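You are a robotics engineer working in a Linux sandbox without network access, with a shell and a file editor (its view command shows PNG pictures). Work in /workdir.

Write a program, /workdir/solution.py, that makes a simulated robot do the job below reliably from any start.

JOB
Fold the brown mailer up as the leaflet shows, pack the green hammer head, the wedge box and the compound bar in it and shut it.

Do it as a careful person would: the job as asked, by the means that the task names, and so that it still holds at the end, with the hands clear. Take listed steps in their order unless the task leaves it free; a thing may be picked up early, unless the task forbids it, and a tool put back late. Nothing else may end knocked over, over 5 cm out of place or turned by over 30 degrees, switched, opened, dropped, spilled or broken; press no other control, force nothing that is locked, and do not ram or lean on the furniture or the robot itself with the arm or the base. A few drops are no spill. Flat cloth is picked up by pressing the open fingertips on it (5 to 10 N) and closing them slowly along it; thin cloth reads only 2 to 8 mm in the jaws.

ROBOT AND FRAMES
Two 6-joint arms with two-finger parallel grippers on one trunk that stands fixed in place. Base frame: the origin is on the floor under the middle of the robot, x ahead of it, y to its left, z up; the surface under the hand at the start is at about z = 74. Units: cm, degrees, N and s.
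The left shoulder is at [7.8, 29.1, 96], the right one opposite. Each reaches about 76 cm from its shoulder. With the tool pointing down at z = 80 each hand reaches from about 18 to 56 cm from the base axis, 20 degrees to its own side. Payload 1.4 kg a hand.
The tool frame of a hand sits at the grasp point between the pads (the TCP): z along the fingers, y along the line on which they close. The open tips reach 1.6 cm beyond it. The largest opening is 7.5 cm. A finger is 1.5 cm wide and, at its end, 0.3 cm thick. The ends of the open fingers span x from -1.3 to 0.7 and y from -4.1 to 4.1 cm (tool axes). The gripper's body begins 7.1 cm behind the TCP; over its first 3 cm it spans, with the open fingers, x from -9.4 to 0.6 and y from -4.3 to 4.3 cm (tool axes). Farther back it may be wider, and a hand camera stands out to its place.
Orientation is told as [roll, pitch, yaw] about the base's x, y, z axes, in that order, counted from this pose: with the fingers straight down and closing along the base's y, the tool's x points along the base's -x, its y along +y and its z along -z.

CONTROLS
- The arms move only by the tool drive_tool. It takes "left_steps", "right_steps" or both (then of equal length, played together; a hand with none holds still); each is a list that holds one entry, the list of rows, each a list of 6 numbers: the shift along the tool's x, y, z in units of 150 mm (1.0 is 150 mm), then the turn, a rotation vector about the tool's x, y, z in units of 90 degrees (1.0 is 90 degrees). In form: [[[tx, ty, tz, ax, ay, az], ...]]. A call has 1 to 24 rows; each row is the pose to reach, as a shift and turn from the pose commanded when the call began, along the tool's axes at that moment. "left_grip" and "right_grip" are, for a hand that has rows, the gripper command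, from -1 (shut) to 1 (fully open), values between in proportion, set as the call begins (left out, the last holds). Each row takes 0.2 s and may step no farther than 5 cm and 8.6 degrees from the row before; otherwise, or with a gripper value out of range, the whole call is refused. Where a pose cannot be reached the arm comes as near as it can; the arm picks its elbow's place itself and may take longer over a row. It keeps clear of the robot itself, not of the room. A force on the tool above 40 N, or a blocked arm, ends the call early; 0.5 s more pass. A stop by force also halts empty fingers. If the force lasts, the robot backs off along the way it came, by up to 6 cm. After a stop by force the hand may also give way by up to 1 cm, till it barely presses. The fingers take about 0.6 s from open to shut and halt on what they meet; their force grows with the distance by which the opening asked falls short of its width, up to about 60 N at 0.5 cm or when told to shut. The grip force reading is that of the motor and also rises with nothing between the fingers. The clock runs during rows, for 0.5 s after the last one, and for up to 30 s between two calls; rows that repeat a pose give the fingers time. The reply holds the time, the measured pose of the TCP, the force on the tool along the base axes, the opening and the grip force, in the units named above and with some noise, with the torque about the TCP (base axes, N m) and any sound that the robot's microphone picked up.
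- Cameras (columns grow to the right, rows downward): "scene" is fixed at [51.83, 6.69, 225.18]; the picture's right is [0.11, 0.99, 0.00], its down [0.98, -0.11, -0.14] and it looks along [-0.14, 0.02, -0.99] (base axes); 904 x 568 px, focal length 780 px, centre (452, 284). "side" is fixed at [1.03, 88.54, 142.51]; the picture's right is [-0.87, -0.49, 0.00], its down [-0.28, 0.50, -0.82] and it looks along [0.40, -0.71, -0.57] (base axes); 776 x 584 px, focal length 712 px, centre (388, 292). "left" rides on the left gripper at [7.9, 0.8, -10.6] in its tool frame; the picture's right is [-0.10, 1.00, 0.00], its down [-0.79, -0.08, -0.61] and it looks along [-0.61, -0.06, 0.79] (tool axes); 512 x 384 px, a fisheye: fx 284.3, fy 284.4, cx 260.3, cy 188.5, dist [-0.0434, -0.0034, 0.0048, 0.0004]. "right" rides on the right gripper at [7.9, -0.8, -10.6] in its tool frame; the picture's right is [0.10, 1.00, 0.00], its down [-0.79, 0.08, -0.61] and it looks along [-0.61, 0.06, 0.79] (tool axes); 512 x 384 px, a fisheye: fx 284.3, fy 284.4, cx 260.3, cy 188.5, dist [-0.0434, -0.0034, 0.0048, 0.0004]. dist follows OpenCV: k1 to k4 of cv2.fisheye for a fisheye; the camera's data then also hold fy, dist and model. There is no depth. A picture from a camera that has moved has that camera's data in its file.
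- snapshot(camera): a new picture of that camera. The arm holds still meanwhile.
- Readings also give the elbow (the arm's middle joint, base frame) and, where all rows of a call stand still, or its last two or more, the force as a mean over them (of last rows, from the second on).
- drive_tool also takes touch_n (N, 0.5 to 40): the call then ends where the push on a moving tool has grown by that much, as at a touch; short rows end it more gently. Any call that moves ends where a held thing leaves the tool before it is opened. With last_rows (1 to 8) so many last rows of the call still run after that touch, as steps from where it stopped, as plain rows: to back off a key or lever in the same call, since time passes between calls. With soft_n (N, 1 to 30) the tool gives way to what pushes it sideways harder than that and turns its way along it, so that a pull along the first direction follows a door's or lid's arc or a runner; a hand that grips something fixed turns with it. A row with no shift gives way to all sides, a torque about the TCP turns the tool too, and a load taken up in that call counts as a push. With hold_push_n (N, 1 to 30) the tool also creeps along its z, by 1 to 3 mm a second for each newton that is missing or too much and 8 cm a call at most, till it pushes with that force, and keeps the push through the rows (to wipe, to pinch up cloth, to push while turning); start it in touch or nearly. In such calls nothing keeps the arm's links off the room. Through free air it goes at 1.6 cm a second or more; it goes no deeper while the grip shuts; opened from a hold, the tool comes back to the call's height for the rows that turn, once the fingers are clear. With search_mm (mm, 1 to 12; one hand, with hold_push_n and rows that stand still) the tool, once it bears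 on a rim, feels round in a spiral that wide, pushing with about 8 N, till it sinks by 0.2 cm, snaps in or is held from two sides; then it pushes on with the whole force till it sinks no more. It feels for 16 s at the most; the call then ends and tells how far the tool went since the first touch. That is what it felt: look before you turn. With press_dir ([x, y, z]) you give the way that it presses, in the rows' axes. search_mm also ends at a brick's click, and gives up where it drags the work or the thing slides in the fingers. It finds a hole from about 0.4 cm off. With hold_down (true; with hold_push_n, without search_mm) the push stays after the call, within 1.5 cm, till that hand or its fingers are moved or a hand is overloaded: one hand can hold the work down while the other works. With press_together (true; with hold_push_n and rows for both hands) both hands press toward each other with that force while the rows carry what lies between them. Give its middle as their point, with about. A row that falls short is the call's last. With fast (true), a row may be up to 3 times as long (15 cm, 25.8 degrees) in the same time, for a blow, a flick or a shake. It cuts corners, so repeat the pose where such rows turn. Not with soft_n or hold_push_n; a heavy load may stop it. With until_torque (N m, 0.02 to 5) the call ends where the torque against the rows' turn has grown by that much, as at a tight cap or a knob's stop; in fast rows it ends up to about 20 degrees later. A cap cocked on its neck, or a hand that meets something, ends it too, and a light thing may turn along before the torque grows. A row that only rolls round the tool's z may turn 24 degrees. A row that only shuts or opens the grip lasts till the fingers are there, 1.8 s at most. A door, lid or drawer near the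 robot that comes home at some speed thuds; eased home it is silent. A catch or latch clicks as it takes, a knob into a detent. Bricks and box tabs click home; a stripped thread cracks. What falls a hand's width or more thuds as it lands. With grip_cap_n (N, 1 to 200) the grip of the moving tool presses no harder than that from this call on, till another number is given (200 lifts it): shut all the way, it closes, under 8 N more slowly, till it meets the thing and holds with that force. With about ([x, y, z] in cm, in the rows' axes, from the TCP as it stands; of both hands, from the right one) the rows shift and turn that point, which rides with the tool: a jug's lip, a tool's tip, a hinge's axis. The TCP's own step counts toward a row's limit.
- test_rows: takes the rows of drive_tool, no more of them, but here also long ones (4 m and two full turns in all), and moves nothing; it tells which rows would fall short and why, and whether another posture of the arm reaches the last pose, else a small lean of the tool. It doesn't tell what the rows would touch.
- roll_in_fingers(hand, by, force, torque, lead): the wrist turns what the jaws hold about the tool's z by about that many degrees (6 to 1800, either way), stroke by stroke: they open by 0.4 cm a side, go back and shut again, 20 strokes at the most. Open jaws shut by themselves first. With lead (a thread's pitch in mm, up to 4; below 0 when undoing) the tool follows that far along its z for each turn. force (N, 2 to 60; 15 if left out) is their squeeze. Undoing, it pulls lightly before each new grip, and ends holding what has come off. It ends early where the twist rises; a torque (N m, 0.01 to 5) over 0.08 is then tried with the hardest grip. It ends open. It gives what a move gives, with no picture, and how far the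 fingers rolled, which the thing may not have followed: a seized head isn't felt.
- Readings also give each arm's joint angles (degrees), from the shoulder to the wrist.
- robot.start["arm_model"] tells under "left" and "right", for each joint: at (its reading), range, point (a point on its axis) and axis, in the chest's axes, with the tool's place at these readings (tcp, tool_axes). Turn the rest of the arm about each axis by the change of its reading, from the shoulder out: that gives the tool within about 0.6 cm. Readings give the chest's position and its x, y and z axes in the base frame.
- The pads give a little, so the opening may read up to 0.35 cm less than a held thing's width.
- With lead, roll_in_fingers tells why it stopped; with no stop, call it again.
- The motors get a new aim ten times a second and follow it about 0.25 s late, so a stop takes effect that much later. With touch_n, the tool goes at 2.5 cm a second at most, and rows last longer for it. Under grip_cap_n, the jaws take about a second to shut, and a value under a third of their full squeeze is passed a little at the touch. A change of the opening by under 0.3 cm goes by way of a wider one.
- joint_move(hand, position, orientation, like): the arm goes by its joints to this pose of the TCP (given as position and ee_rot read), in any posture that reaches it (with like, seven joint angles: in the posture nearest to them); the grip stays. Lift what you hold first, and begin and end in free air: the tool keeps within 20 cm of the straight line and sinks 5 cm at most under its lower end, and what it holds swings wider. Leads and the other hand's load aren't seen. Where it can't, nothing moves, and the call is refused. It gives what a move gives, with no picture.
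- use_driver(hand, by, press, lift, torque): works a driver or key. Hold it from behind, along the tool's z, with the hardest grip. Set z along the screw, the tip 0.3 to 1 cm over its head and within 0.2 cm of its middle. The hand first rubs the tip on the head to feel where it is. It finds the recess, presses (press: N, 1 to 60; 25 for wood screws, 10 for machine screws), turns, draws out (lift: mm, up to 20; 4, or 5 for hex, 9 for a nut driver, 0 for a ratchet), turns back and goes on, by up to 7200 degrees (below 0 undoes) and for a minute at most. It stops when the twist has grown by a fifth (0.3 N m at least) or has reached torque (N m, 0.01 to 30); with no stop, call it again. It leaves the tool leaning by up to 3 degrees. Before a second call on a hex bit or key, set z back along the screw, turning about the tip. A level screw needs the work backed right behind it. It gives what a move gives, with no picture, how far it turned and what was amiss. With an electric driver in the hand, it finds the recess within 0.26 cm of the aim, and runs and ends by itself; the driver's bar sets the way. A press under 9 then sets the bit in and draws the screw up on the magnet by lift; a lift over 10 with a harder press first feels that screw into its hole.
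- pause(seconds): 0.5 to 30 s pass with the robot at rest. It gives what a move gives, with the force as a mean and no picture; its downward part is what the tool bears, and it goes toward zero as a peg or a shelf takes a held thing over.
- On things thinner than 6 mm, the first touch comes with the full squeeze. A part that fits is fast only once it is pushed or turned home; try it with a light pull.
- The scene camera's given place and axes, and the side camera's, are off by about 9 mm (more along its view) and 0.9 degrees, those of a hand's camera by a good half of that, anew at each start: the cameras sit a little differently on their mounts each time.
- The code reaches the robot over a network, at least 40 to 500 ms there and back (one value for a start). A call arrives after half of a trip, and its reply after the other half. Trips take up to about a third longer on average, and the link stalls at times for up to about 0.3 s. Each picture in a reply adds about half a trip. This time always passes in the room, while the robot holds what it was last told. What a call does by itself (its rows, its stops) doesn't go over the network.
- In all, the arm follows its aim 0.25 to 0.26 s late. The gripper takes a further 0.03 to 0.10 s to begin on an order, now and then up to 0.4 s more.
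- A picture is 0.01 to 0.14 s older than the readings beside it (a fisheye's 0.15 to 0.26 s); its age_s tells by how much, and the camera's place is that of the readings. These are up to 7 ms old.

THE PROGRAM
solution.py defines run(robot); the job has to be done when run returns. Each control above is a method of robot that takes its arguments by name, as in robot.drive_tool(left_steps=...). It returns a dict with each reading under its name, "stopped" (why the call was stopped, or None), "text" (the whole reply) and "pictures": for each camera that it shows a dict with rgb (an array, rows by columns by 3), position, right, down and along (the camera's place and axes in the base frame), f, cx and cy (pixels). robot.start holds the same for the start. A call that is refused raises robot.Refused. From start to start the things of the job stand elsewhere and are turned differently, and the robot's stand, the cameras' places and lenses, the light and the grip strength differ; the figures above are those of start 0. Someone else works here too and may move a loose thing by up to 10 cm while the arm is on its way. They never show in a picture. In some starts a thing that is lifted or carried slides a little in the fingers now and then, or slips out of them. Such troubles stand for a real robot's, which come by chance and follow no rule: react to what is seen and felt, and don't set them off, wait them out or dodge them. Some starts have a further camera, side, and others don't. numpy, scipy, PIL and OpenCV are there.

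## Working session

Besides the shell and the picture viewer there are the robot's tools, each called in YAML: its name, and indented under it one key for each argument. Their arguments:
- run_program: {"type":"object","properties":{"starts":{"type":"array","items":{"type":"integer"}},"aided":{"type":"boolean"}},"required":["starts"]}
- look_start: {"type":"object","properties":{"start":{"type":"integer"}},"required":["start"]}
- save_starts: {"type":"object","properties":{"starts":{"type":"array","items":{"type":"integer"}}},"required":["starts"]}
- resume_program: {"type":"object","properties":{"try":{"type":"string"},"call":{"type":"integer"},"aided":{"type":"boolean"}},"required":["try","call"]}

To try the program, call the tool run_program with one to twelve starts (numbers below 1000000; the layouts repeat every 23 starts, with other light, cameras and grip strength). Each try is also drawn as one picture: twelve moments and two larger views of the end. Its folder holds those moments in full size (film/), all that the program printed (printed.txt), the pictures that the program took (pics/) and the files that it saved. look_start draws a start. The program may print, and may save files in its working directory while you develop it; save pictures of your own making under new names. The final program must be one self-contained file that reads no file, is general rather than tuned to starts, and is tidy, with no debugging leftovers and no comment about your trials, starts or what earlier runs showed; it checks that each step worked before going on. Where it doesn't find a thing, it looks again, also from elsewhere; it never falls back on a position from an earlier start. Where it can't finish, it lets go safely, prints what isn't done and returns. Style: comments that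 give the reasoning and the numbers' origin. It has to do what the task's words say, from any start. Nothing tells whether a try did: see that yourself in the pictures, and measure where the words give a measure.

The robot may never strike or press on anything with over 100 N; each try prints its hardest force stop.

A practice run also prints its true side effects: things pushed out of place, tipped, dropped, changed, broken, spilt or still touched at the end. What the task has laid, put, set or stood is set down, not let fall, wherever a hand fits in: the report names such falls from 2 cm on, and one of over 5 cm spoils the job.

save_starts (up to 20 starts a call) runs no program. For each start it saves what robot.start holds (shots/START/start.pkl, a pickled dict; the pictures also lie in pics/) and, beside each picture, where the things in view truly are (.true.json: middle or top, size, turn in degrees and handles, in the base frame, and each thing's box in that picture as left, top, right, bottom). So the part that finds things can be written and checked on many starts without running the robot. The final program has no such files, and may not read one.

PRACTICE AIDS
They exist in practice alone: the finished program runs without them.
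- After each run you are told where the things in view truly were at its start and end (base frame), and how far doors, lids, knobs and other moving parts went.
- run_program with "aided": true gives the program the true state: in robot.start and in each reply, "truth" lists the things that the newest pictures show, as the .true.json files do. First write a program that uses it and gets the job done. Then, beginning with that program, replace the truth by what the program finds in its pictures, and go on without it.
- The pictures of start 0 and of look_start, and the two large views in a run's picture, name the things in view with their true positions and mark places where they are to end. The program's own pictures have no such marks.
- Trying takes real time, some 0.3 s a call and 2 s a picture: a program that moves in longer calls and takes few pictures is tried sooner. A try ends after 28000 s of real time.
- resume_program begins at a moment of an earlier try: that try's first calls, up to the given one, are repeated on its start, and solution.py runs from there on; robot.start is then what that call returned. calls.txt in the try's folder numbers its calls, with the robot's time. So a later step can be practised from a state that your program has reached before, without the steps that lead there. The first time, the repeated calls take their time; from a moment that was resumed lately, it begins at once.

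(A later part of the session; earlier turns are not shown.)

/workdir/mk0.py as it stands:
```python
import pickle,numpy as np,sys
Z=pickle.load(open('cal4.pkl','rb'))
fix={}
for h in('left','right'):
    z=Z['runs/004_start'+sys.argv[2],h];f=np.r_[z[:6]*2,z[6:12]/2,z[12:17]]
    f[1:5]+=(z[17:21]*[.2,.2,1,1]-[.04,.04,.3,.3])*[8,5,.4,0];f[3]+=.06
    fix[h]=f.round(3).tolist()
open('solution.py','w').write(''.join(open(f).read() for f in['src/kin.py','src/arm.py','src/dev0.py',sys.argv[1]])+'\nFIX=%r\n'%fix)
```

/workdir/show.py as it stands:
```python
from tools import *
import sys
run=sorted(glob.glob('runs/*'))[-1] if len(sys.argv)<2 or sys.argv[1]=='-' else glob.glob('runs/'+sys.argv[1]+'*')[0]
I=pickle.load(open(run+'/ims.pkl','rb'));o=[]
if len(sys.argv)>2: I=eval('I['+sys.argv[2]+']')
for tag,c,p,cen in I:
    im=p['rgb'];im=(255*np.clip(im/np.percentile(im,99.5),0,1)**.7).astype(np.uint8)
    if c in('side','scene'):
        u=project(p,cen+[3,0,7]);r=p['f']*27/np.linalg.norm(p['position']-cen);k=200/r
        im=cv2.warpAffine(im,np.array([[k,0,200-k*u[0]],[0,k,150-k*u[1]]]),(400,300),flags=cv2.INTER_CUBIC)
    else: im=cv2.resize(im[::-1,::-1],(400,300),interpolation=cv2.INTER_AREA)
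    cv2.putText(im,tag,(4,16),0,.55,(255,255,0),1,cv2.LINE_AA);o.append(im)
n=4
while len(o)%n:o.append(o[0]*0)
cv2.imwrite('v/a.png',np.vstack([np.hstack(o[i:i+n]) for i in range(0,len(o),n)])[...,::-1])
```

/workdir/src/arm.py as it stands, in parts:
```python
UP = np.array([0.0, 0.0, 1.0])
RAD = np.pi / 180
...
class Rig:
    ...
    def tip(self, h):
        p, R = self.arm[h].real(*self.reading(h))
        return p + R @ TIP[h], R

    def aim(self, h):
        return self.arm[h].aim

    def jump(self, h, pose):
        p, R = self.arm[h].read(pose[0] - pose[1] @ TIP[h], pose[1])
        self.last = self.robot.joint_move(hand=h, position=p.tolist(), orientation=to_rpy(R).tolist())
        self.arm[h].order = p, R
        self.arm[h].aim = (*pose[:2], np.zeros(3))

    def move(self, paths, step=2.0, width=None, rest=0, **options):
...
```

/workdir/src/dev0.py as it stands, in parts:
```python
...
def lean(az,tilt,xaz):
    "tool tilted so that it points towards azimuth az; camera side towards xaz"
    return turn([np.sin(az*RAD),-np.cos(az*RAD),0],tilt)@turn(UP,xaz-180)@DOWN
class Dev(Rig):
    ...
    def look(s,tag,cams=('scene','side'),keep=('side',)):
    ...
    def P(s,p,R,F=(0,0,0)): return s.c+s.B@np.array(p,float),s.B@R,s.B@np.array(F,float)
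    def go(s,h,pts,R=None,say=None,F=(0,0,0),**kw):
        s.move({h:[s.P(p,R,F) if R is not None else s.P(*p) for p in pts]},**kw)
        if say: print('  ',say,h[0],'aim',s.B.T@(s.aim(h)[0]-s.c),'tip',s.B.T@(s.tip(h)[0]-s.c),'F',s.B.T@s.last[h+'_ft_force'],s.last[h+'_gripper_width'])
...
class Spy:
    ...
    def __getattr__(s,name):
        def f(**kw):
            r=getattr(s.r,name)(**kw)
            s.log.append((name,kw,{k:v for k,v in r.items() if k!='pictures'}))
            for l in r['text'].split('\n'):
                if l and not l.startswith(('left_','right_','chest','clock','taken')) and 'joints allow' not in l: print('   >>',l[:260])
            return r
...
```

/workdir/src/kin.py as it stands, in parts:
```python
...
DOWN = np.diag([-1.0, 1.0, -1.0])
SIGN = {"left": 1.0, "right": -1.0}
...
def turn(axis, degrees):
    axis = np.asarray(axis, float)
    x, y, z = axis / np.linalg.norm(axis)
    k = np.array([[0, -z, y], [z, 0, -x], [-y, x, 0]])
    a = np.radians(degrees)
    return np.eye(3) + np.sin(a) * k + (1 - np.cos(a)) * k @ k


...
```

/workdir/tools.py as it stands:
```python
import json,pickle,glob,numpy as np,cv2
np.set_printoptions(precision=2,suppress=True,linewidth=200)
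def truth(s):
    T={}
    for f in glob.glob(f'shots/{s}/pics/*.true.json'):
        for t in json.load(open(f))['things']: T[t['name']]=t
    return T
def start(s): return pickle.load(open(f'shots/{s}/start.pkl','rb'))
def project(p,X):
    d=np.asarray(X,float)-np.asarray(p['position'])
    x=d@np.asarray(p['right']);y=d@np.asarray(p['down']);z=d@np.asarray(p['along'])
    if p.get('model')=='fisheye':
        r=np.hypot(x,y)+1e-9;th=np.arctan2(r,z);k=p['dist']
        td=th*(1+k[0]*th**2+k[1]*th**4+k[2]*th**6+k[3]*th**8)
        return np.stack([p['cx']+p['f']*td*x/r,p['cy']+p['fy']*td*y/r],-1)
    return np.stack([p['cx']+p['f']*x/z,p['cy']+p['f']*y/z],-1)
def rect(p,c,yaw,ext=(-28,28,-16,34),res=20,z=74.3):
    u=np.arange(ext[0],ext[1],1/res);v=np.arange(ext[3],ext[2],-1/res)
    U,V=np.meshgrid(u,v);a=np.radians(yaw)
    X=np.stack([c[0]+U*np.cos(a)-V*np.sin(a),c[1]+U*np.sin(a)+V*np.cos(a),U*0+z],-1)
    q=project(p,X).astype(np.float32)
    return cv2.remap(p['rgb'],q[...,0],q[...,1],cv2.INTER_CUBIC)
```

run_program:
  starts: [6]
  aided: true

```text
start 6: the program ran to its end; ended at 86 s after 56 calls; force stops 1, the hardest at 40 N; side effects: post box left inner is still touched; picture: runs/010_start6/film.png
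truly, at the start (base frame, cm): brown mailer middle [41.8, -0.3, 74.1], turned -93.0 degrees; green hammer head middle [30.8, 34.7, 75.1], turned -45.0 degrees; brown mailer inside top [42.2, -0.3, 74.3], turned -93.0 degrees; wedge box middle [40.8, -37.6, 74.9], turned 99.0 degrees; compound bar middle [51.2, -18.5, 74.9], turned -165.0 degrees; brown mailer left front ear middle [33.0, 12.8, 74.1], turned to -0.0 degrees (shut 90.0, open 0.0); brown mailer front wall middle [32.3, 0.1, 74.1], turned to 0.0 degrees (shut 90.0, open 0.0); brown mailer left outer wall middle [42.4, 13.4, 74.1], turned to 0.0 degrees (shut 90.0, open 0.0); brown mailer left wall top middle [42.6, 17.0, 74.1], turned to 0.0 degrees (shut 90.0, open 0.0); brown mailer left inner wall middle [42.7, 20.7, 74.1], turned to 0.0 degrees (shut 90.0, open 0.0); brown mailer right front ear middle [31.8, -12.6, 74.1], turned to -0.0 degrees (shut 90.0, open 0.0); brown mailer left back ear middle [51.7, 12.0, 74.1], turned to 0.0 degrees (shut 90.0, open 0.0); brown mailer back wall middle [51.3, -0.8, 74.1], turned to -0.0 degrees (shut 90.0, open 0.0); brown mailer right wall top middle [41.0, -17.7, 74.1], turned to 0.0 degrees (shut 90.0, open 0.0); brown mailer right inner wall middle [40.8, -21.3, 74.1], turned to 0.0 degrees (shut 90.0, open 0.0); brown mailer right outer wall middle [41.2, -14.0, 74.1], turned to 0.0 degrees (shut 90.0, open 0.0)
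truly, at the end (base frame, cm): brown mailer middle [43.3, -30.2, 74.4], turned -87.0 degrees; green hammer head middle [30.8, 34.7, 75.1], turned -45.0 degrees; brown mailer inside top [43.7, -30.2, 74.6], turned -87.0 degrees; wedge box middle [43.0, -57.7, 74.9], turned 103.0 degrees; compound bar middle [55.1, -46.8, 74.9], turned -176.0 degrees; brown mailer left inner wall middle [42.1, -10.2, 77.8], turned to 33.7 degrees (shut 90.0, open 0.0); brown mailer left wall top middle [42.3, -12.9, 75.4], turned to 5.5 degrees (shut 90.0, open 0.0); brown mailer left outer wall middle [42.5, -16.5, 75.0], turned to 4.8 degrees (shut 90.0, open 0.0); brown mailer left back ear middle [51.9, -16.9, 74.7], turned to 0.3 degrees (shut 90.0, open 0.0); brown mailer left front ear middle [33.2, -18.0, 74.7], turned to 0.3 degrees (shut 90.0, open 0.0); brown mailer back wall middle [52.8, -29.6, 74.4], turned to -0.1 degrees (shut 90.0, open 0.0); brown mailer right back ear middle [53.4, -42.4, 74.2], turned to 0.6 degrees (shut 90.0, open 0.0); brown mailer right outer wall middle [44.1, -43.9, 74.2], turned to 1.0 degrees (shut 90.0, open 0.0); brown mailer left lid wing middle [61.5, -17.4, 74.7], turned to 0.1 degrees (shut 90.0, open 0.0); brown mailer lid middle [62.1, -29.1, 74.4], turned to -0.0 degrees (shut 90.0, open 0.0); brown mailer right wall top middle [44.3, -47.5, 74.2], turned to 0.1 degrees (shut 90.0, open 0.0)
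truly, parts that move: brown mailer left front ear turns from 90 (shut) to 0 (open) degrees: -0 at the start, -0 to 0.3 on the way, 0.3 at the end; brown mailer front wall turns from 90 (shut) to 0 (open) degrees: 0 at the start, 0 to 0.2 on the way, 0.2 at the end; brown mailer left outer wall turns from 90 (shut) to 0 (open) degrees: 0 at the start, -0.4 to 4.8 on the way, 4.8 at the end; brown mailer left wall top turns from 90 (shut) to 0 (open) degrees: 0 at the start, -2.4 to 12.6 on the way, 5.5 at the end; brown mailer left inner wall turns from 90 (shut) to 0 (open) degrees: 0 at the start, 0 to 46.6 on the way, 33.7 at the end; brown mailer right front ear turns from 90 (shut) to 0 (open) degrees: -0 at the start, -0 to 0.6 on the way, 0.5 at the end; brown mailer left back ear turns from 90 (shut) to 0 (open) degrees: 0 at the start, 0 to 0.3 on the way, 0.3 at the end; brown mailer back wall turns from 90 (shut) to 0 (open) degrees: -0 at the start, -0.1 to 0.7 on the way, -0.1 at the end
EXC it found no way there; nothing moved
   in l aim [-22.52   0.     0.24] tip [-22.21  -0.13   0.29] F [-5.26 -0.98  2.9 ] 3.55
   10 l aim [-22.31   0.     2.67] tip [-22.11  -0.2    2.16] F [-3.61  0.01 -1.1 ] 3.53
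side arc10 t 21.4 [41.7 -0.4] -93.0 0 {'liw': 2.8, 'low': 4.0, 'lwt': 3.2}
off t 25.0 [41.7 -0.4] -93.0 0 {'liw': 0.9, 'lwt': 0.7, 'rbe': 0.6, 'rfe': 0.6, 'row': 0.6}
   60 l aim [-13.1   -0.     4.15] tip [-18.93  -0.73   2.45] F [-11.42  -1.8    2.1 ] 3.13
push60 t 33.1 [41.6 -2.9] -89.0 0 {'liw': 12.7, 'lwt': 12.0, 'rbe': 0.5, 'rfe': 0.6}
   >> stops so far: 1, the hardest at 40 N
   >> stopped in row 3 (right hand): the force on the tool passed its limit at 40 N (the readings are from after the stop); the commanded pose is now the measured one
STOPPED stopped in row 3 (right hand): the force on the tool passed its limit at 40 N (the readings are from after the stop); the commanded pose is now the measured one
off t 35.5 [41.7 -4.2] -88.0 0 {'liw': 3.7, 'rbe': 1.0, 'rfe': 0.5}
   >> stops so far: 1, the hardest at 40 N
   >> stops so far: 1, the hardest at 40 N
   90 l aim [-10.65   0.     4.99] tip [-10.18   0.63   5.63] F [-1.74 -1.24  0.8 ] 0.2
push90 t 44.2 [ 42.3 -15. ] -87.0 0 {'liw': 40.0, 'low': 3.3, 'lwt': 12.6}
   >> stops so far: 1, the hardest at 40 N
off t 49.6 [ 41.5 -13.3] -89.0 0 {'liw': 33.8, 'lwt': 5.2}
   >> stops so far: 1, the hardest at 40 N
   >> stops so far: 1, the hardest at 40 N
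   >> stops so far: 1, the hardest at 40 N
   120 l aim [-8.11 -0.    4.49] tip [-9.3   0.66  4.4 ] F [-5.03 -1.61  0.2 ] 0.2
push120 t 60.2 [ 42.6 -25.4] -87.0 1 {'bw': 0.7, 'liw': 38.6, 'lwt': 8.1, 'rbe': 0.6}
   >> left hand out of reach, approached as far as the arm can: row 3 (row 3: the arm would meet the other arm; short by 1.5 cm and 0.0 degrees)
   >> stops so far: 1, the hardest at 40 N
off t 62.8 [ 43.7 -27.3] -86.0 1 {'bw': 0.6, 'liw': 46.6, 'lwt': 3.6, 'rbe': 0.6}
   >> stops so far: 1, the hardest at 40 N
later t 79.7 [ 43.8 -27.5] -86.0 1 {'bw': 0.5, 'liw': 46.5, 'lwt': 3.6, 'rbe': 0.6}
   >> left hand out of reach, approached as far as the arm can: row 1 (row 1: the arm would meet the other arm; short by 2.0 cm and 3.0 degrees)
   >> stops so far: 1, the hardest at 40 N
   >> stops so far: 1, the hardest at 40 N
```

```bash
cd /workdir && python3 show.py; head -c -1450 $(ls -d runs/* | tail -1)/printed.txt
```

```text
EXC it found no way there; nothing moved
   in l aim [-22.52   0.     0.24] tip [-22.21  -0.13   0.29] F [-5.26 -0.98  2.9 ] 3.55
   10 l aim [-22.31   0.     2.67] tip [-22.11  -0.2    2.16] F [-3.61  0.01 -1.1 ] 3.53
side arc10 t 21.4 [41.7 -0.4] -93.0 0 {'liw': 2.8, 'low': 4.0, 'lwt': 3.2}
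off t 25.0 [41.7 -0.4] -93.0 0 {'liw': 0.9, 'lwt': 0.7, 'rbe': 0.6, 'rfe': 0.6, 'row': 0.6}
   60 l aim [-13.1   -0.     4.15] tip [-18.93  -0.73   2.45] F [-11.42  -1.8    2.1 ] 3.13
push60 t 33.1 [41.6 -2.9] -89.0 0 {'liw': 12.7, 'lwt': 12.0, 'rbe': 0.5, 'rfe': 0.6}
   >> stops so far: 1, the hardest at 40 N
   >> stopped in row 3 (right hand): the force on the tool passed its limit at 40 N (the readings are from after the stop); the commanded pose is now the measured one
STOPPED stopped in row 3 (right hand): the force on the tool pas
```

```bash
cd /workdir && sed -i "s/and 'joints allow' not in l/and 'joints allow' not in l and 'stops so far' not in l/" src/dev0.py
cat > e1.py <<'E'
def exp(d):
    L,Rr='left','right'
    cams=dict(cams=('scene','side','right'),keep=('side',))
    hold=(2,2.5);H=lean(180,35,-15)
    d.jump(L,d.P([-16,-13,12],lean(90,5,180)))
    d.jump(Rr,d.P([*hold,8],H));d.go(Rr,[[*hold,1]],H,width=0);d.go(Rr,[[*hold,0]],H,rest=2);d.go(Rr,[[*hold,0]],H,F=(0,0,-20))
    az=90;xaz=180;W=6.7;f=7
    e=np.array([np.cos(az*RAD),np.sin(az*RAD),0]);hinge=np.array([-2.5,-6.15,0])
    O=lambda t:turn([1,0,0],t)@lean(0,15,180)
    R=O(5);off=-e*.27+UP*.1
    arc=lambda a,r:hinge-e*r*np.cos(a*RAD)+UP*r*np.sin(a*RAD)
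    d.look(None)
    d.go(L,[arc(0,W+.6)+off+UP*2],R,width=0)
    d.go(L,[(arc(0,W+.6)+off,R),(arc(0,W+.6)+off,R,-3*UP),(arc(0,W)+off,R,-3*UP+e*2),(arc(0,W)+off,R,-3*UP+e*f+[1.5,0,0])],step=.6,say='in')
    last=0
    for a in (20,40):
        d.go(L,[(arc(b,W)+off,O(5+b/2),-f*(arc(b,1)-hinge)+min(b/10,1)*2*(arc(b+90,1)-hinge)+[1.5,0,0]) for b in np.linspace(last,a,4)],step=.7,say=str(a));last=a
        d.look('arc%d'%a,cams=('right',),keep=('right',))
    R=O(30)
    d.go(L,[arc(a,W)+off,arc(a-10,W+2)+off],R,step=.6)
    d.look('off',**cams)
    beta=90-30+12
    path=lambda b:arc(b,W)-1.5*(arc(max(b,beta),1)-hinge)+off
    for a in (60,90,110,130,150):
        now=d.ang['fw']
        if now<10: break
        d.go(L,[path(now)-e*1.5]+[path(b) for b in np.linspace(now,a,6)],R,step=.8,rest=3,say=str(a))
        d.look('push%d'%a,**cams)
        d.go(L,[path(b) for b in np.linspace(a,a*.6,4)]+[path(a*.6)-e*2],R,rest=3,say='free')
        d.look('off',**cams)
        d.last=d.robot.pause(seconds=10)
        d.look('later',cams=('right',))
    d.last=d.robot.pause(seconds=30)
    d.look('later',**cams)
E
python3 mk0.py e1.py 6; MUJOCO_GL=osmesa python3 -c "
import mujoco
m=mujoco.MjModel.from_xml_string('<mujoco><worldbody><geom size=\"1\"/></worldbody></mujoco>');r=mujoco.Renderer(m);print('gl ok')" 2>&1 | tail -1
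```

```text
AttributeError: 'NoneType' object has no attribute 'glGetError'
```

run_program:
  starts: [6]
  aided: true

```text
start 6: the program ran to its end; ended at 54 s after 23 calls; force stops 0; side effects: post box is still touched; picture: runs/011_start6/film.png
truly, at the start (base frame, cm): brown mailer middle [41.8, -0.3, 74.1], turned -93.0 degrees; green hammer head middle [30.8, 34.7, 75.1], turned -45.0 degrees; brown mailer inside top [42.2, -0.3, 74.3], turned -93.0 degrees; wedge box middle [40.8, -37.6, 74.9], turned 99.0 degrees; compound bar middle [51.2, -18.5, 74.9], turned -165.0 degrees; brown mailer left front ear middle [33.0, 12.8, 74.1], turned to -0.0 degrees (shut 90.0, open 0.0); brown mailer front wall middle [32.3, 0.1, 74.1], turned to 0.0 degrees (shut 90.0, open 0.0); brown mailer left outer wall middle [42.4, 13.4, 74.1], turned to 0.0 degrees (shut 90.0, open 0.0); brown mailer left wall top middle [42.6, 17.0, 74.1], turned to 0.0 degrees (shut 90.0, open 0.0); brown mailer left inner wall middle [42.7, 20.7, 74.1], turned to 0.0 degrees (shut 90.0, open 0.0); brown mailer right front ear middle [31.8, -12.6, 74.1], turned to -0.0 degrees (shut 90.0, open 0.0); brown mailer left back ear middle [51.7, 12.0, 74.1], turned to 0.0 degrees (shut 90.0, open 0.0); brown mailer back wall middle [51.3, -0.8, 74.1], turned to -0.0 degrees (shut 90.0, open 0.0); brown mailer right wall top middle [41.0, -17.7, 74.1], turned to 0.0 degrees (shut 90.0, open 0.0); brown mailer right inner wall middle [40.8, -21.3, 74.1], turned to 0.0 degrees (shut 90.0, open 0.0); brown mailer right outer wall middle [41.2, -14.0, 74.1], turned to 0.0 degrees (shut 90.0, open 0.0)
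truly, at the end (base frame, cm): brown mailer middle [41.8, -0.3, 74.1], turned -93.0 degrees; green hammer head middle [30.8, 34.7, 75.1], turned -45.0 degrees; brown mailer inside top [42.2, -0.3, 74.3], turned -93.0 degrees; wedge box middle [40.8, -37.6, 74.9], turned 99.0 degrees; compound bar middle [51.2, -18.5, 74.9], turned -165.0 degrees; brown mailer back wall middle [51.3, -0.7, 74.1], turned to 0.0 degrees (shut 90.0, open 0.0); brown mailer front wall middle [32.3, 0.1, 74.2], turned to 0.5 degrees (shut 90.0, open 0.0); brown mailer right outer wall middle [41.2, -14.0, 74.2], turned to 0.1 degrees (shut 90.0, open 0.0); brown mailer right back ear middle [50.6, -13.5, 74.2], turned to 0.0 degrees (shut 90.0, open 0.0); brown mailer left front ear middle [33.0, 12.9, 74.2], turned to -0.0 degrees (shut 90.0, open 0.0); brown mailer right wall top middle [41.0, -17.7, 74.2], turned to -0.0 degrees (shut 90.0, open 0.0); brown mailer right front ear middle [31.9, -12.6, 74.2], turned to 0.0 degrees (shut 90.0, open 0.0); brown mailer lid middle [60.6, -1.2, 74.2], turned to -0.0 degrees (shut 90.0, open 0.0); brown mailer left outer wall middle [42.4, 13.4, 74.1], turned to 0.0 degrees (shut 90.0, open 0.0); brown mailer left back ear middle [51.8, 12.0, 74.2], turned to 0.0 degrees (shut 90.0, open 0.0); brown mailer right inner wall middle [40.9, -21.3, 74.2], turned to -0.0 degrees (shut 90.0, open 0.0)
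truly, parts that move: brown mailer left front ear turns from 90 (shut) to 0 (open) degrees: -0 at the start, -0 to -0 on the way, -0 at the end; brown mailer front wall turns from 90 (shut) to 0 (open) degrees: 0 at the start, 0 to 0.5 on the way, 0.5 at the end; brown mailer left outer wall turns from 90 (shut) to 0 (open) degrees: 0 at the start, 0 to 0 on the way, 0 at the end; brown mailer left wall top turns from 90 (shut) to 0 (open) degrees: 0 at the start, 0 to 0 on the way, 0 at the end; brown mailer left inner wall turns from 90 (shut) to 0 (open) degrees: 0 at the start, 0 to 0 on the way, 0 at the end; brown mailer right front ear turns from 90 (shut) to 0 (open) degrees: -0 at the start, -0 to -0 on the way, 0 at the end; brown mailer left back ear turns from 90 (shut) to 0 (open) degrees: 0 at the start, 0 to 0 on the way, 0 at the end; brown mailer back wall turns from 90 (shut) to 0 (open) degrees: -0 at the start, -0 to -0 on the way, 0 at the end
   in l aim [ -2.5  -13.12   0.1 ] tip [ -2.57 -12.65   0.3 ] F [-1.2  -5.67  3.9 ] 0.0
   20 l aim [ -2.5  -12.72   2.39] tip [-0.67 -8.71  4.45] F [ 1.41  1.68 -0.9 ] 0.0
arc20 t 16.0 [41.8 -0.3] -93.0 0 {'fw': 0.5}
   40 l aim [ -2.5  -11.55   4.41] tip [-1.72 -9.27  5.55] F [0.01 1.7  0.2 ] 0.0
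arc40 t 18.5 [41.8 -0.3] -93.0 0 {'fw': 0.5}
off t 21.0 [41.8 -0.3] -93.0 0 {'fw': 0.5}
later t 53.0 [41.8 -0.3] -93.0 0 {'fw': 0.5}
```

```bash
cd /workdir && python3 show.py; head -c -1950 $(ls -d runs/* | tail -1)/printed.txt
```

```text
(no output)
```

```bash
cd /workdir && cat > e1.py <<'E'
def exp(d):
    h='right';Z=np.zeros(3);out=[]
    W=lambda p,R,F=Z:(np.array(p,float),R,np.array(F,float))
    d.jump('left',W([30,35,92],DOWN))
    for h,c in(('right',np.array([33,-40,74.])),('left',np.array([31,36,74.]))):
        d.jump(h,W(c+5*UP,DOWN));d.move({h:[]},width=0,rest=3)
        R0=turn(UP,-90*SIGN[h])@DOWN
        for ax,angs in((1,(-38,-30,-20,-10,0,10,20,30,38)),(0,(-50,-35,-20,-10,0,10,20,35,50))):
            if ax==0: R0=DOWN
            row=[]
            for a in angs:
                R=R0@turn(np.eye(3)[ax],a)
                d.move({h:[W(c+2*UP,d.aim(h)[1]),W(c+2*UP,R),W(c+.7*UP,R),W(c+.2*UP,R),W(c+.2*UP,R,-4*UP)]},rest=2,step=1)
                p,Rm=d.tip(h);row.append(p[2]-74);out.append(('top',h,p,Rm))
            print(h,ax,angs,np.array(row))
        d.move({h:[W(c+8*UP,R),W(c+8*UP,DOWN)]})
    h='right'
    d.jump(h,W([35,-52,82],DOWN));out.append(('pic',d.robot.snapshot(camera=h)['pictures'][h],*d.tip(h)))
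    for name,yaw,w in(('+y',0,0),('+x',-90,0),('-x',90,0),('inner',0,7.5)):
        R=turn(UP,yaw)@DOWN;y=-51.5
        if w: R=turn([1,0,0],40)@DOWN;y=-48
        d.move({h:[W([35,-58,78],d.aim(h)[1]),W([35,-58,78],R)]},width=w)
        for dep in((.3,.6,1,1.6,2.4,3.2,4,5,6,7) if not w else (-2.1,-1.7,-1,0,1)):
            d.move({h:[W([35,y-2.5,74-dep],R)]})
            for k in range(12):
                d.move({h:[W([35,y,74-dep],R)]},step=.6)
                p,Rm=d.tip(h)
                if y-p[1]>.9: break
                y+=.6
            y=p[1]+.3;out.append((name,h,p,Rm))
    d.move({h:[W([35,-56,78],R)]})
    pickle.dump(out,open('probe.pkl','wb'))
E
python3 mk0.py e1.py 7
```

```text
(no output)
```

run_program:
  starts: [7]
  aided: true

```text
start 7: the program crashed; ended at 227 s after 132 calls; force stops 0; side effects: none; picture: runs/012_start7/film.png
truly, at the start (base frame, cm): brown mailer middle [34.9, 0.9, 74.1], turned -90.0 degrees; green hammer head middle [40.5, 47.3, 75.1], turned -118.0 degrees; brown mailer inside top [35.3, 0.9, 74.3], turned -90.0 degrees; wedge box middle [23.8, -25.0, 74.9], turned 45.0 degrees; compound bar middle [46.6, -31.4, 74.9], turned 21.0 degrees; brown mailer right wall top middle [34.9, -16.5, 74.1], turned to 0.0 degrees (shut 90.0, open 0.0); brown mailer right outer wall middle [34.9, -12.8, 74.1], turned to 0.0 degrees (shut 90.0, open 0.0); brown mailer right inner wall middle [34.9, -20.2, 74.1], turned to 0.0 degrees (shut 90.0, open 0.0); brown mailer left outer wall middle [34.9, 14.6, 74.1], turned to 0.0 degrees (shut 90.0, open 0.0); brown mailer left front ear middle [25.6, 13.6, 74.1], turned to -0.0 degrees (shut 90.0, open 0.0); brown mailer left wall top middle [34.9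, 18.2, 74.1], turned to 0.0 degrees (shut 90.0, open 0.0); brown mailer right back ear middle [44.3, -11.9, 74.1], turned to 0.0 degrees (shut 90.0, open 0.0); brown mailer left inner wall middle [34.9, 21.9, 74.1], turned to 0.0 degrees (shut 90.0, open 0.0); brown mailer right front ear middle [25.5, -11.9, 74.1], turned to -0.0 degrees (shut 90.0, open 0.0); brown mailer front wall middle [25.4, 0.9, 74.1], turned to 0.0 degrees (shut 90.0, open 0.0); brown mailer left back ear middle [44.3, 13.6, 74.1], turned to 0.0 degrees (shut 90.0, open 0.0)
truly, at the end (base frame, cm): brown mailer middle [34.9, 0.9, 74.1], turned -90.0 degrees; green hammer head middle [40.5, 47.3, 75.1], turned -118.0 degrees; brown mailer inside top [35.3, 0.9, 74.3], turned -90.0 degrees; wedge box middle [23.8, -25.0, 74.9], turned 45.0 degrees; compound bar middle [46.6, -31.4, 74.9], turned 21.0 degrees; brown mailer left inner wall middle [34.9, 21.9, 74.1], turned to 0.0 degrees (shut 90.0, open 0.0); brown mailer left wall top middle [34.9, 18.2, 74.1], turned to 0.0 degrees (shut 90.0, open 0.0); brown mailer left outer wall middle [34.9, 14.6, 74.1], turned to 0.0 degrees (shut 90.0, open 0.0); brown mailer left front ear middle [25.6, 13.6, 74.1], turned to -0.0 degrees (shut 90.0, open 0.0); brown mailer left back ear middle [44.3, 13.6, 74.1], turned to 0.0 degrees (shut 90.0, open 0.0); brown mailer left lid wing middle [53.8, 12.5, 74.1], turned to 0.0 degrees (shut 90.0, open 0.0); brown mailer front wall middle [25.4, 0.9, 74.1], turned to 0.0 degrees (shut 90.0, open 0.0); brown mailer back wall middle [44.4, 0.9, 74.1], turned to -0.0 degrees (shut 90.0, open 0.0); leaflet middle [69.3, 48.2, 87.3], turned -95.0 degrees; brown mailer right inner wall middle [34.9, -20.2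, 74.1], turned to 0.0 degrees (shut 90.0, open 0.0); brown mailer lid middle [53.8, 0.8, 74.1], turned to -0.0 degrees (shut 90.0, open 0.0)
truly, parts that move: brown mailer right wall top turns from 90 (shut) to 0 (open) degrees: 0 at the start, 0 to 0 on the way, 0 at the end; brown mailer right outer wall turns from 90 (shut) to 0 (open) degrees: 0 at the start, 0 to 0 on the way, 0 at the end; brown mailer right inner wall turns from 90 (shut) to 0 (open) degrees: 0 at the start, 0 to 0 on the way, 0 at the end; brown mailer left outer wall turns from 90 (shut) to 0 (open) degrees: 0 at the start, 0 to 0 on the way, 0 at the end; brown mailer left front ear turns from 90 (shut) to 0 (open) degrees: -0 at the start, -0 to -0 on the way, -0 at the end; brown mailer left wall top turns from 90 (shut) to 0 (open) degrees: 0 at the start, 0 to 0 on the way, 0 at the end; brown mailer right back ear turns from 90 (shut) to 0 (open) degrees: 0 at the start, 0 to 0 on the way, 0 at the end; brown mailer left inner wall turns from 90 (shut) to 0 (open) degrees: 0 at the start, 0 to 0 on the way, 0 at the end
nd out of reach, approached as far as the arm can: row 2 (row 2: joint 6 at its end (1 is at the shoulder); short by 0.6 cm and 0.0 degrees)
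LIMIT right [ 34.5 -59.9  69.6] [ -42.   50.  103.   27.   90. -129.]
LIMIT right [ 34.5 -59.4  69.6] [ -41.   50.  104.   26.   90. -128.]
LIMIT right [ 34.5 -58.9  69.6] [ -40.   49.  105.   25.   90. -128.]
LIMIT right [ 34.5 -58.4  69.6] [ -40.   49.  106.   25.   90. -127.]
LIMIT right [ 34.5 -57.9  69.6] [ -39.   48.  107.   24.   90. -127.]
LIMIT right [ 34.5 -59.5  69.1] [ -41.   51.  104.   25.   90. -129.]
LIMIT right [ 34.5 -61.1  68.6] [ -43.   53.  101.   27.   90. -130.]
LIMIT right [ 34.5 -60.6  68.6] [ -42.   52.  102.   26.   90. -130.]
LIMIT right [ 34.5 -60.1  68.6] [ -42.   52.  103.   25.   90. -129.]
LIMIT right [ 34.5 -59.6  68.6] [ -41.   52.  104.   25.   90. -129.]
LIMIT right [ 34.5 -59.1  68.6] [ -41.   51.  105.   24.   90. -128.]
LIMIT right [ 34.5 -58.6  68.6] [ -40.   51.  106.   24.   90. -127.]
LIMIT right [ 34.5 -58.5  70.4] [ -40.   48.  106.   26.   90. -127.]
LIMIT right [ 34.5 -58.4  72.2] [ -40.   45.  107.   29.   90. -127.]
LIMIT right [ 34.6 -58.4  74.1] [ -40.   42.  107.   32.   90. -127.]
LIMIT right [ 34.6 -58.3  75.9] [ -40.   39.  106.   35.   90. -127.]
LIMIT right [ 34.6 -58.2  77.7] [ -40.   36.  106.   39.   90. -127.]
LIMIT right [ 34.6 -58.2  79.6] [ -39.   34.  105.   42.   90. -127.]
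LIMIT right [ 34.6 -58.2  79.6] [ -39.   37.   98.   48.   90. -120.]
LIMIT right [ 34.8 -58.6  79.6] [-44.  68.  46.  90.  78. -80.]
LIMIT right [ 34.8 -58.7  79.6] [-45.  74.  35.  97.  76. -75.]
Traceback (most recent call last):
  File "solution.py", line 228, in run
    try: exp(d)
         ~~~^^^
  File "solution.py", line 251, in exp
    d.move({h:[W([35,-58,78],d.aim(h)[1]),W([35,-58,78],R)]},width=w)
    ~~~~~~^^^^^^^^^^^^^^^^^^^^^^^^^^^^^^^^^^^^^^^^^^^^^^^^^^^^^^^^^^^
  File "solution.py", line 166, in move
    poses[h].append(self.arm[h].read(a[0] + t * (b[0] - a[0]) - R @ TIP[h], R, a[2] + t * (b[2] - a[2])))
                    ~~~~~~~~~~~~~~~~^^^^^^^^^^^^^^^^^^^^^^^^^^^^^^^^^^^^^^^^^^^^^^^^^^^^^^^^^^^^^^^^^^^^
  File "solution.py", line 121, in read
    raise ValueError(f"out of reach {self.hand} {p}")
ValueError: out of reach right [ 35.07 -58.86  79.33]
```

```bash
cd /workdir && cat > t.py <<'E'
from tools import *
o=pickle.load(open(sorted(glob.glob('runs/*/probe.pkl'))[-1],'rb'))
ye=[p[1] for n,h,p,R in o if n=='+y'][1]+.3;print(ye)
for n,h,p,R in o:
    if n in('top','pic'):continue
    print(n,R.T@(np.array([p[0],ye,74])-p))
E
python3 t.py
```

```text
Traceback (most recent call last):
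  File "/workdir/t.py", line 2, in <module>
    o=pickle.load(open(sorted(glob.glob('runs/*/probe.pkl'))[-1],'rb'))
                       ~~~~~~~~~~~~~~~~~~~~~~~~~~~~~~~~~~~~~^^^^
IndexError: list index out of range
```

```bash
cd /workdir && ls && ls runs && grep -v "LIMIT\|>>" runs/012_start7/printed.txt | head -60
```

```text
cal1.pkl
cal1.py
cal2.py
cal3.py
cal4.pkl
cal4.py
e1.py
geo0.py
mk0.py
pics
runs
shots
show.py
solution.py
src
start0
stiff.py
t.py
tools.py
v
003_start6
004_start18
004_start6
004_start7
005_start6
006_start6
007_start6
008_start6
009_start6
010_start6
011_start6
012_start7
right 1 (-38, -30, -20, -10, 0, 10, 20, 30, 38) [2.05 2.37 2.16 2.47 2.3  2.23 2.08 2.03 1.89]
right 0 (-50, -35, -20, -10, 0, 10, 20, 35, 50) [1.7  2.03 2.28 2.36 2.38 2.36 2.25 2.13 1.86]
left 1 (-38, -30, -20, -10, 0, 10, 20, 30, 38) [2.   2.25 2.2  2.24 2.19 2.07 1.96 1.85 1.65]
left 0 (-50, -35, -20, -10, 0, 10, 20, 35, 50) [1.62 1.95 2.08 2.13 2.25 2.24 2.2  1.98 1.61]
Traceback (most recent call last):
  File "solution.py", line 228, in run
    try: exp(d)
         ~~~^^^
  File "solution.py", line 251, in exp
    d.move({h:[W([35,-58,78],d.aim(h)[1]),W([35,-58,78],R)]},width=w)
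    ~~~~~~^^^^^^^^^^^^^^^^^^^^^^^^^^^^^^^^^^^^^^^^^^^^^^^^^^^^^^^^^^^
  File "solution.py", line 166, in move
    poses[h].append(self.arm[h].read(a[0] + t * (b[0] - a[0]) - R @ TIP[h], R, a[2] + t * (b[2] - a[2])))
                    ~~~~~~~~~~~~~~~~^^^^^^^^^^^^^^^^^^^^^^^^^^^^^^^^^^^^^^^^^^^^^^^^^^^^^^^^^^^^^^^^^^^^
  File "solution.py", line 121, in read
    raise ValueError(f"out of reach {self.hand} {p}")
ValueError: out of reach right [ 35.07 -58.86  79.33]
```

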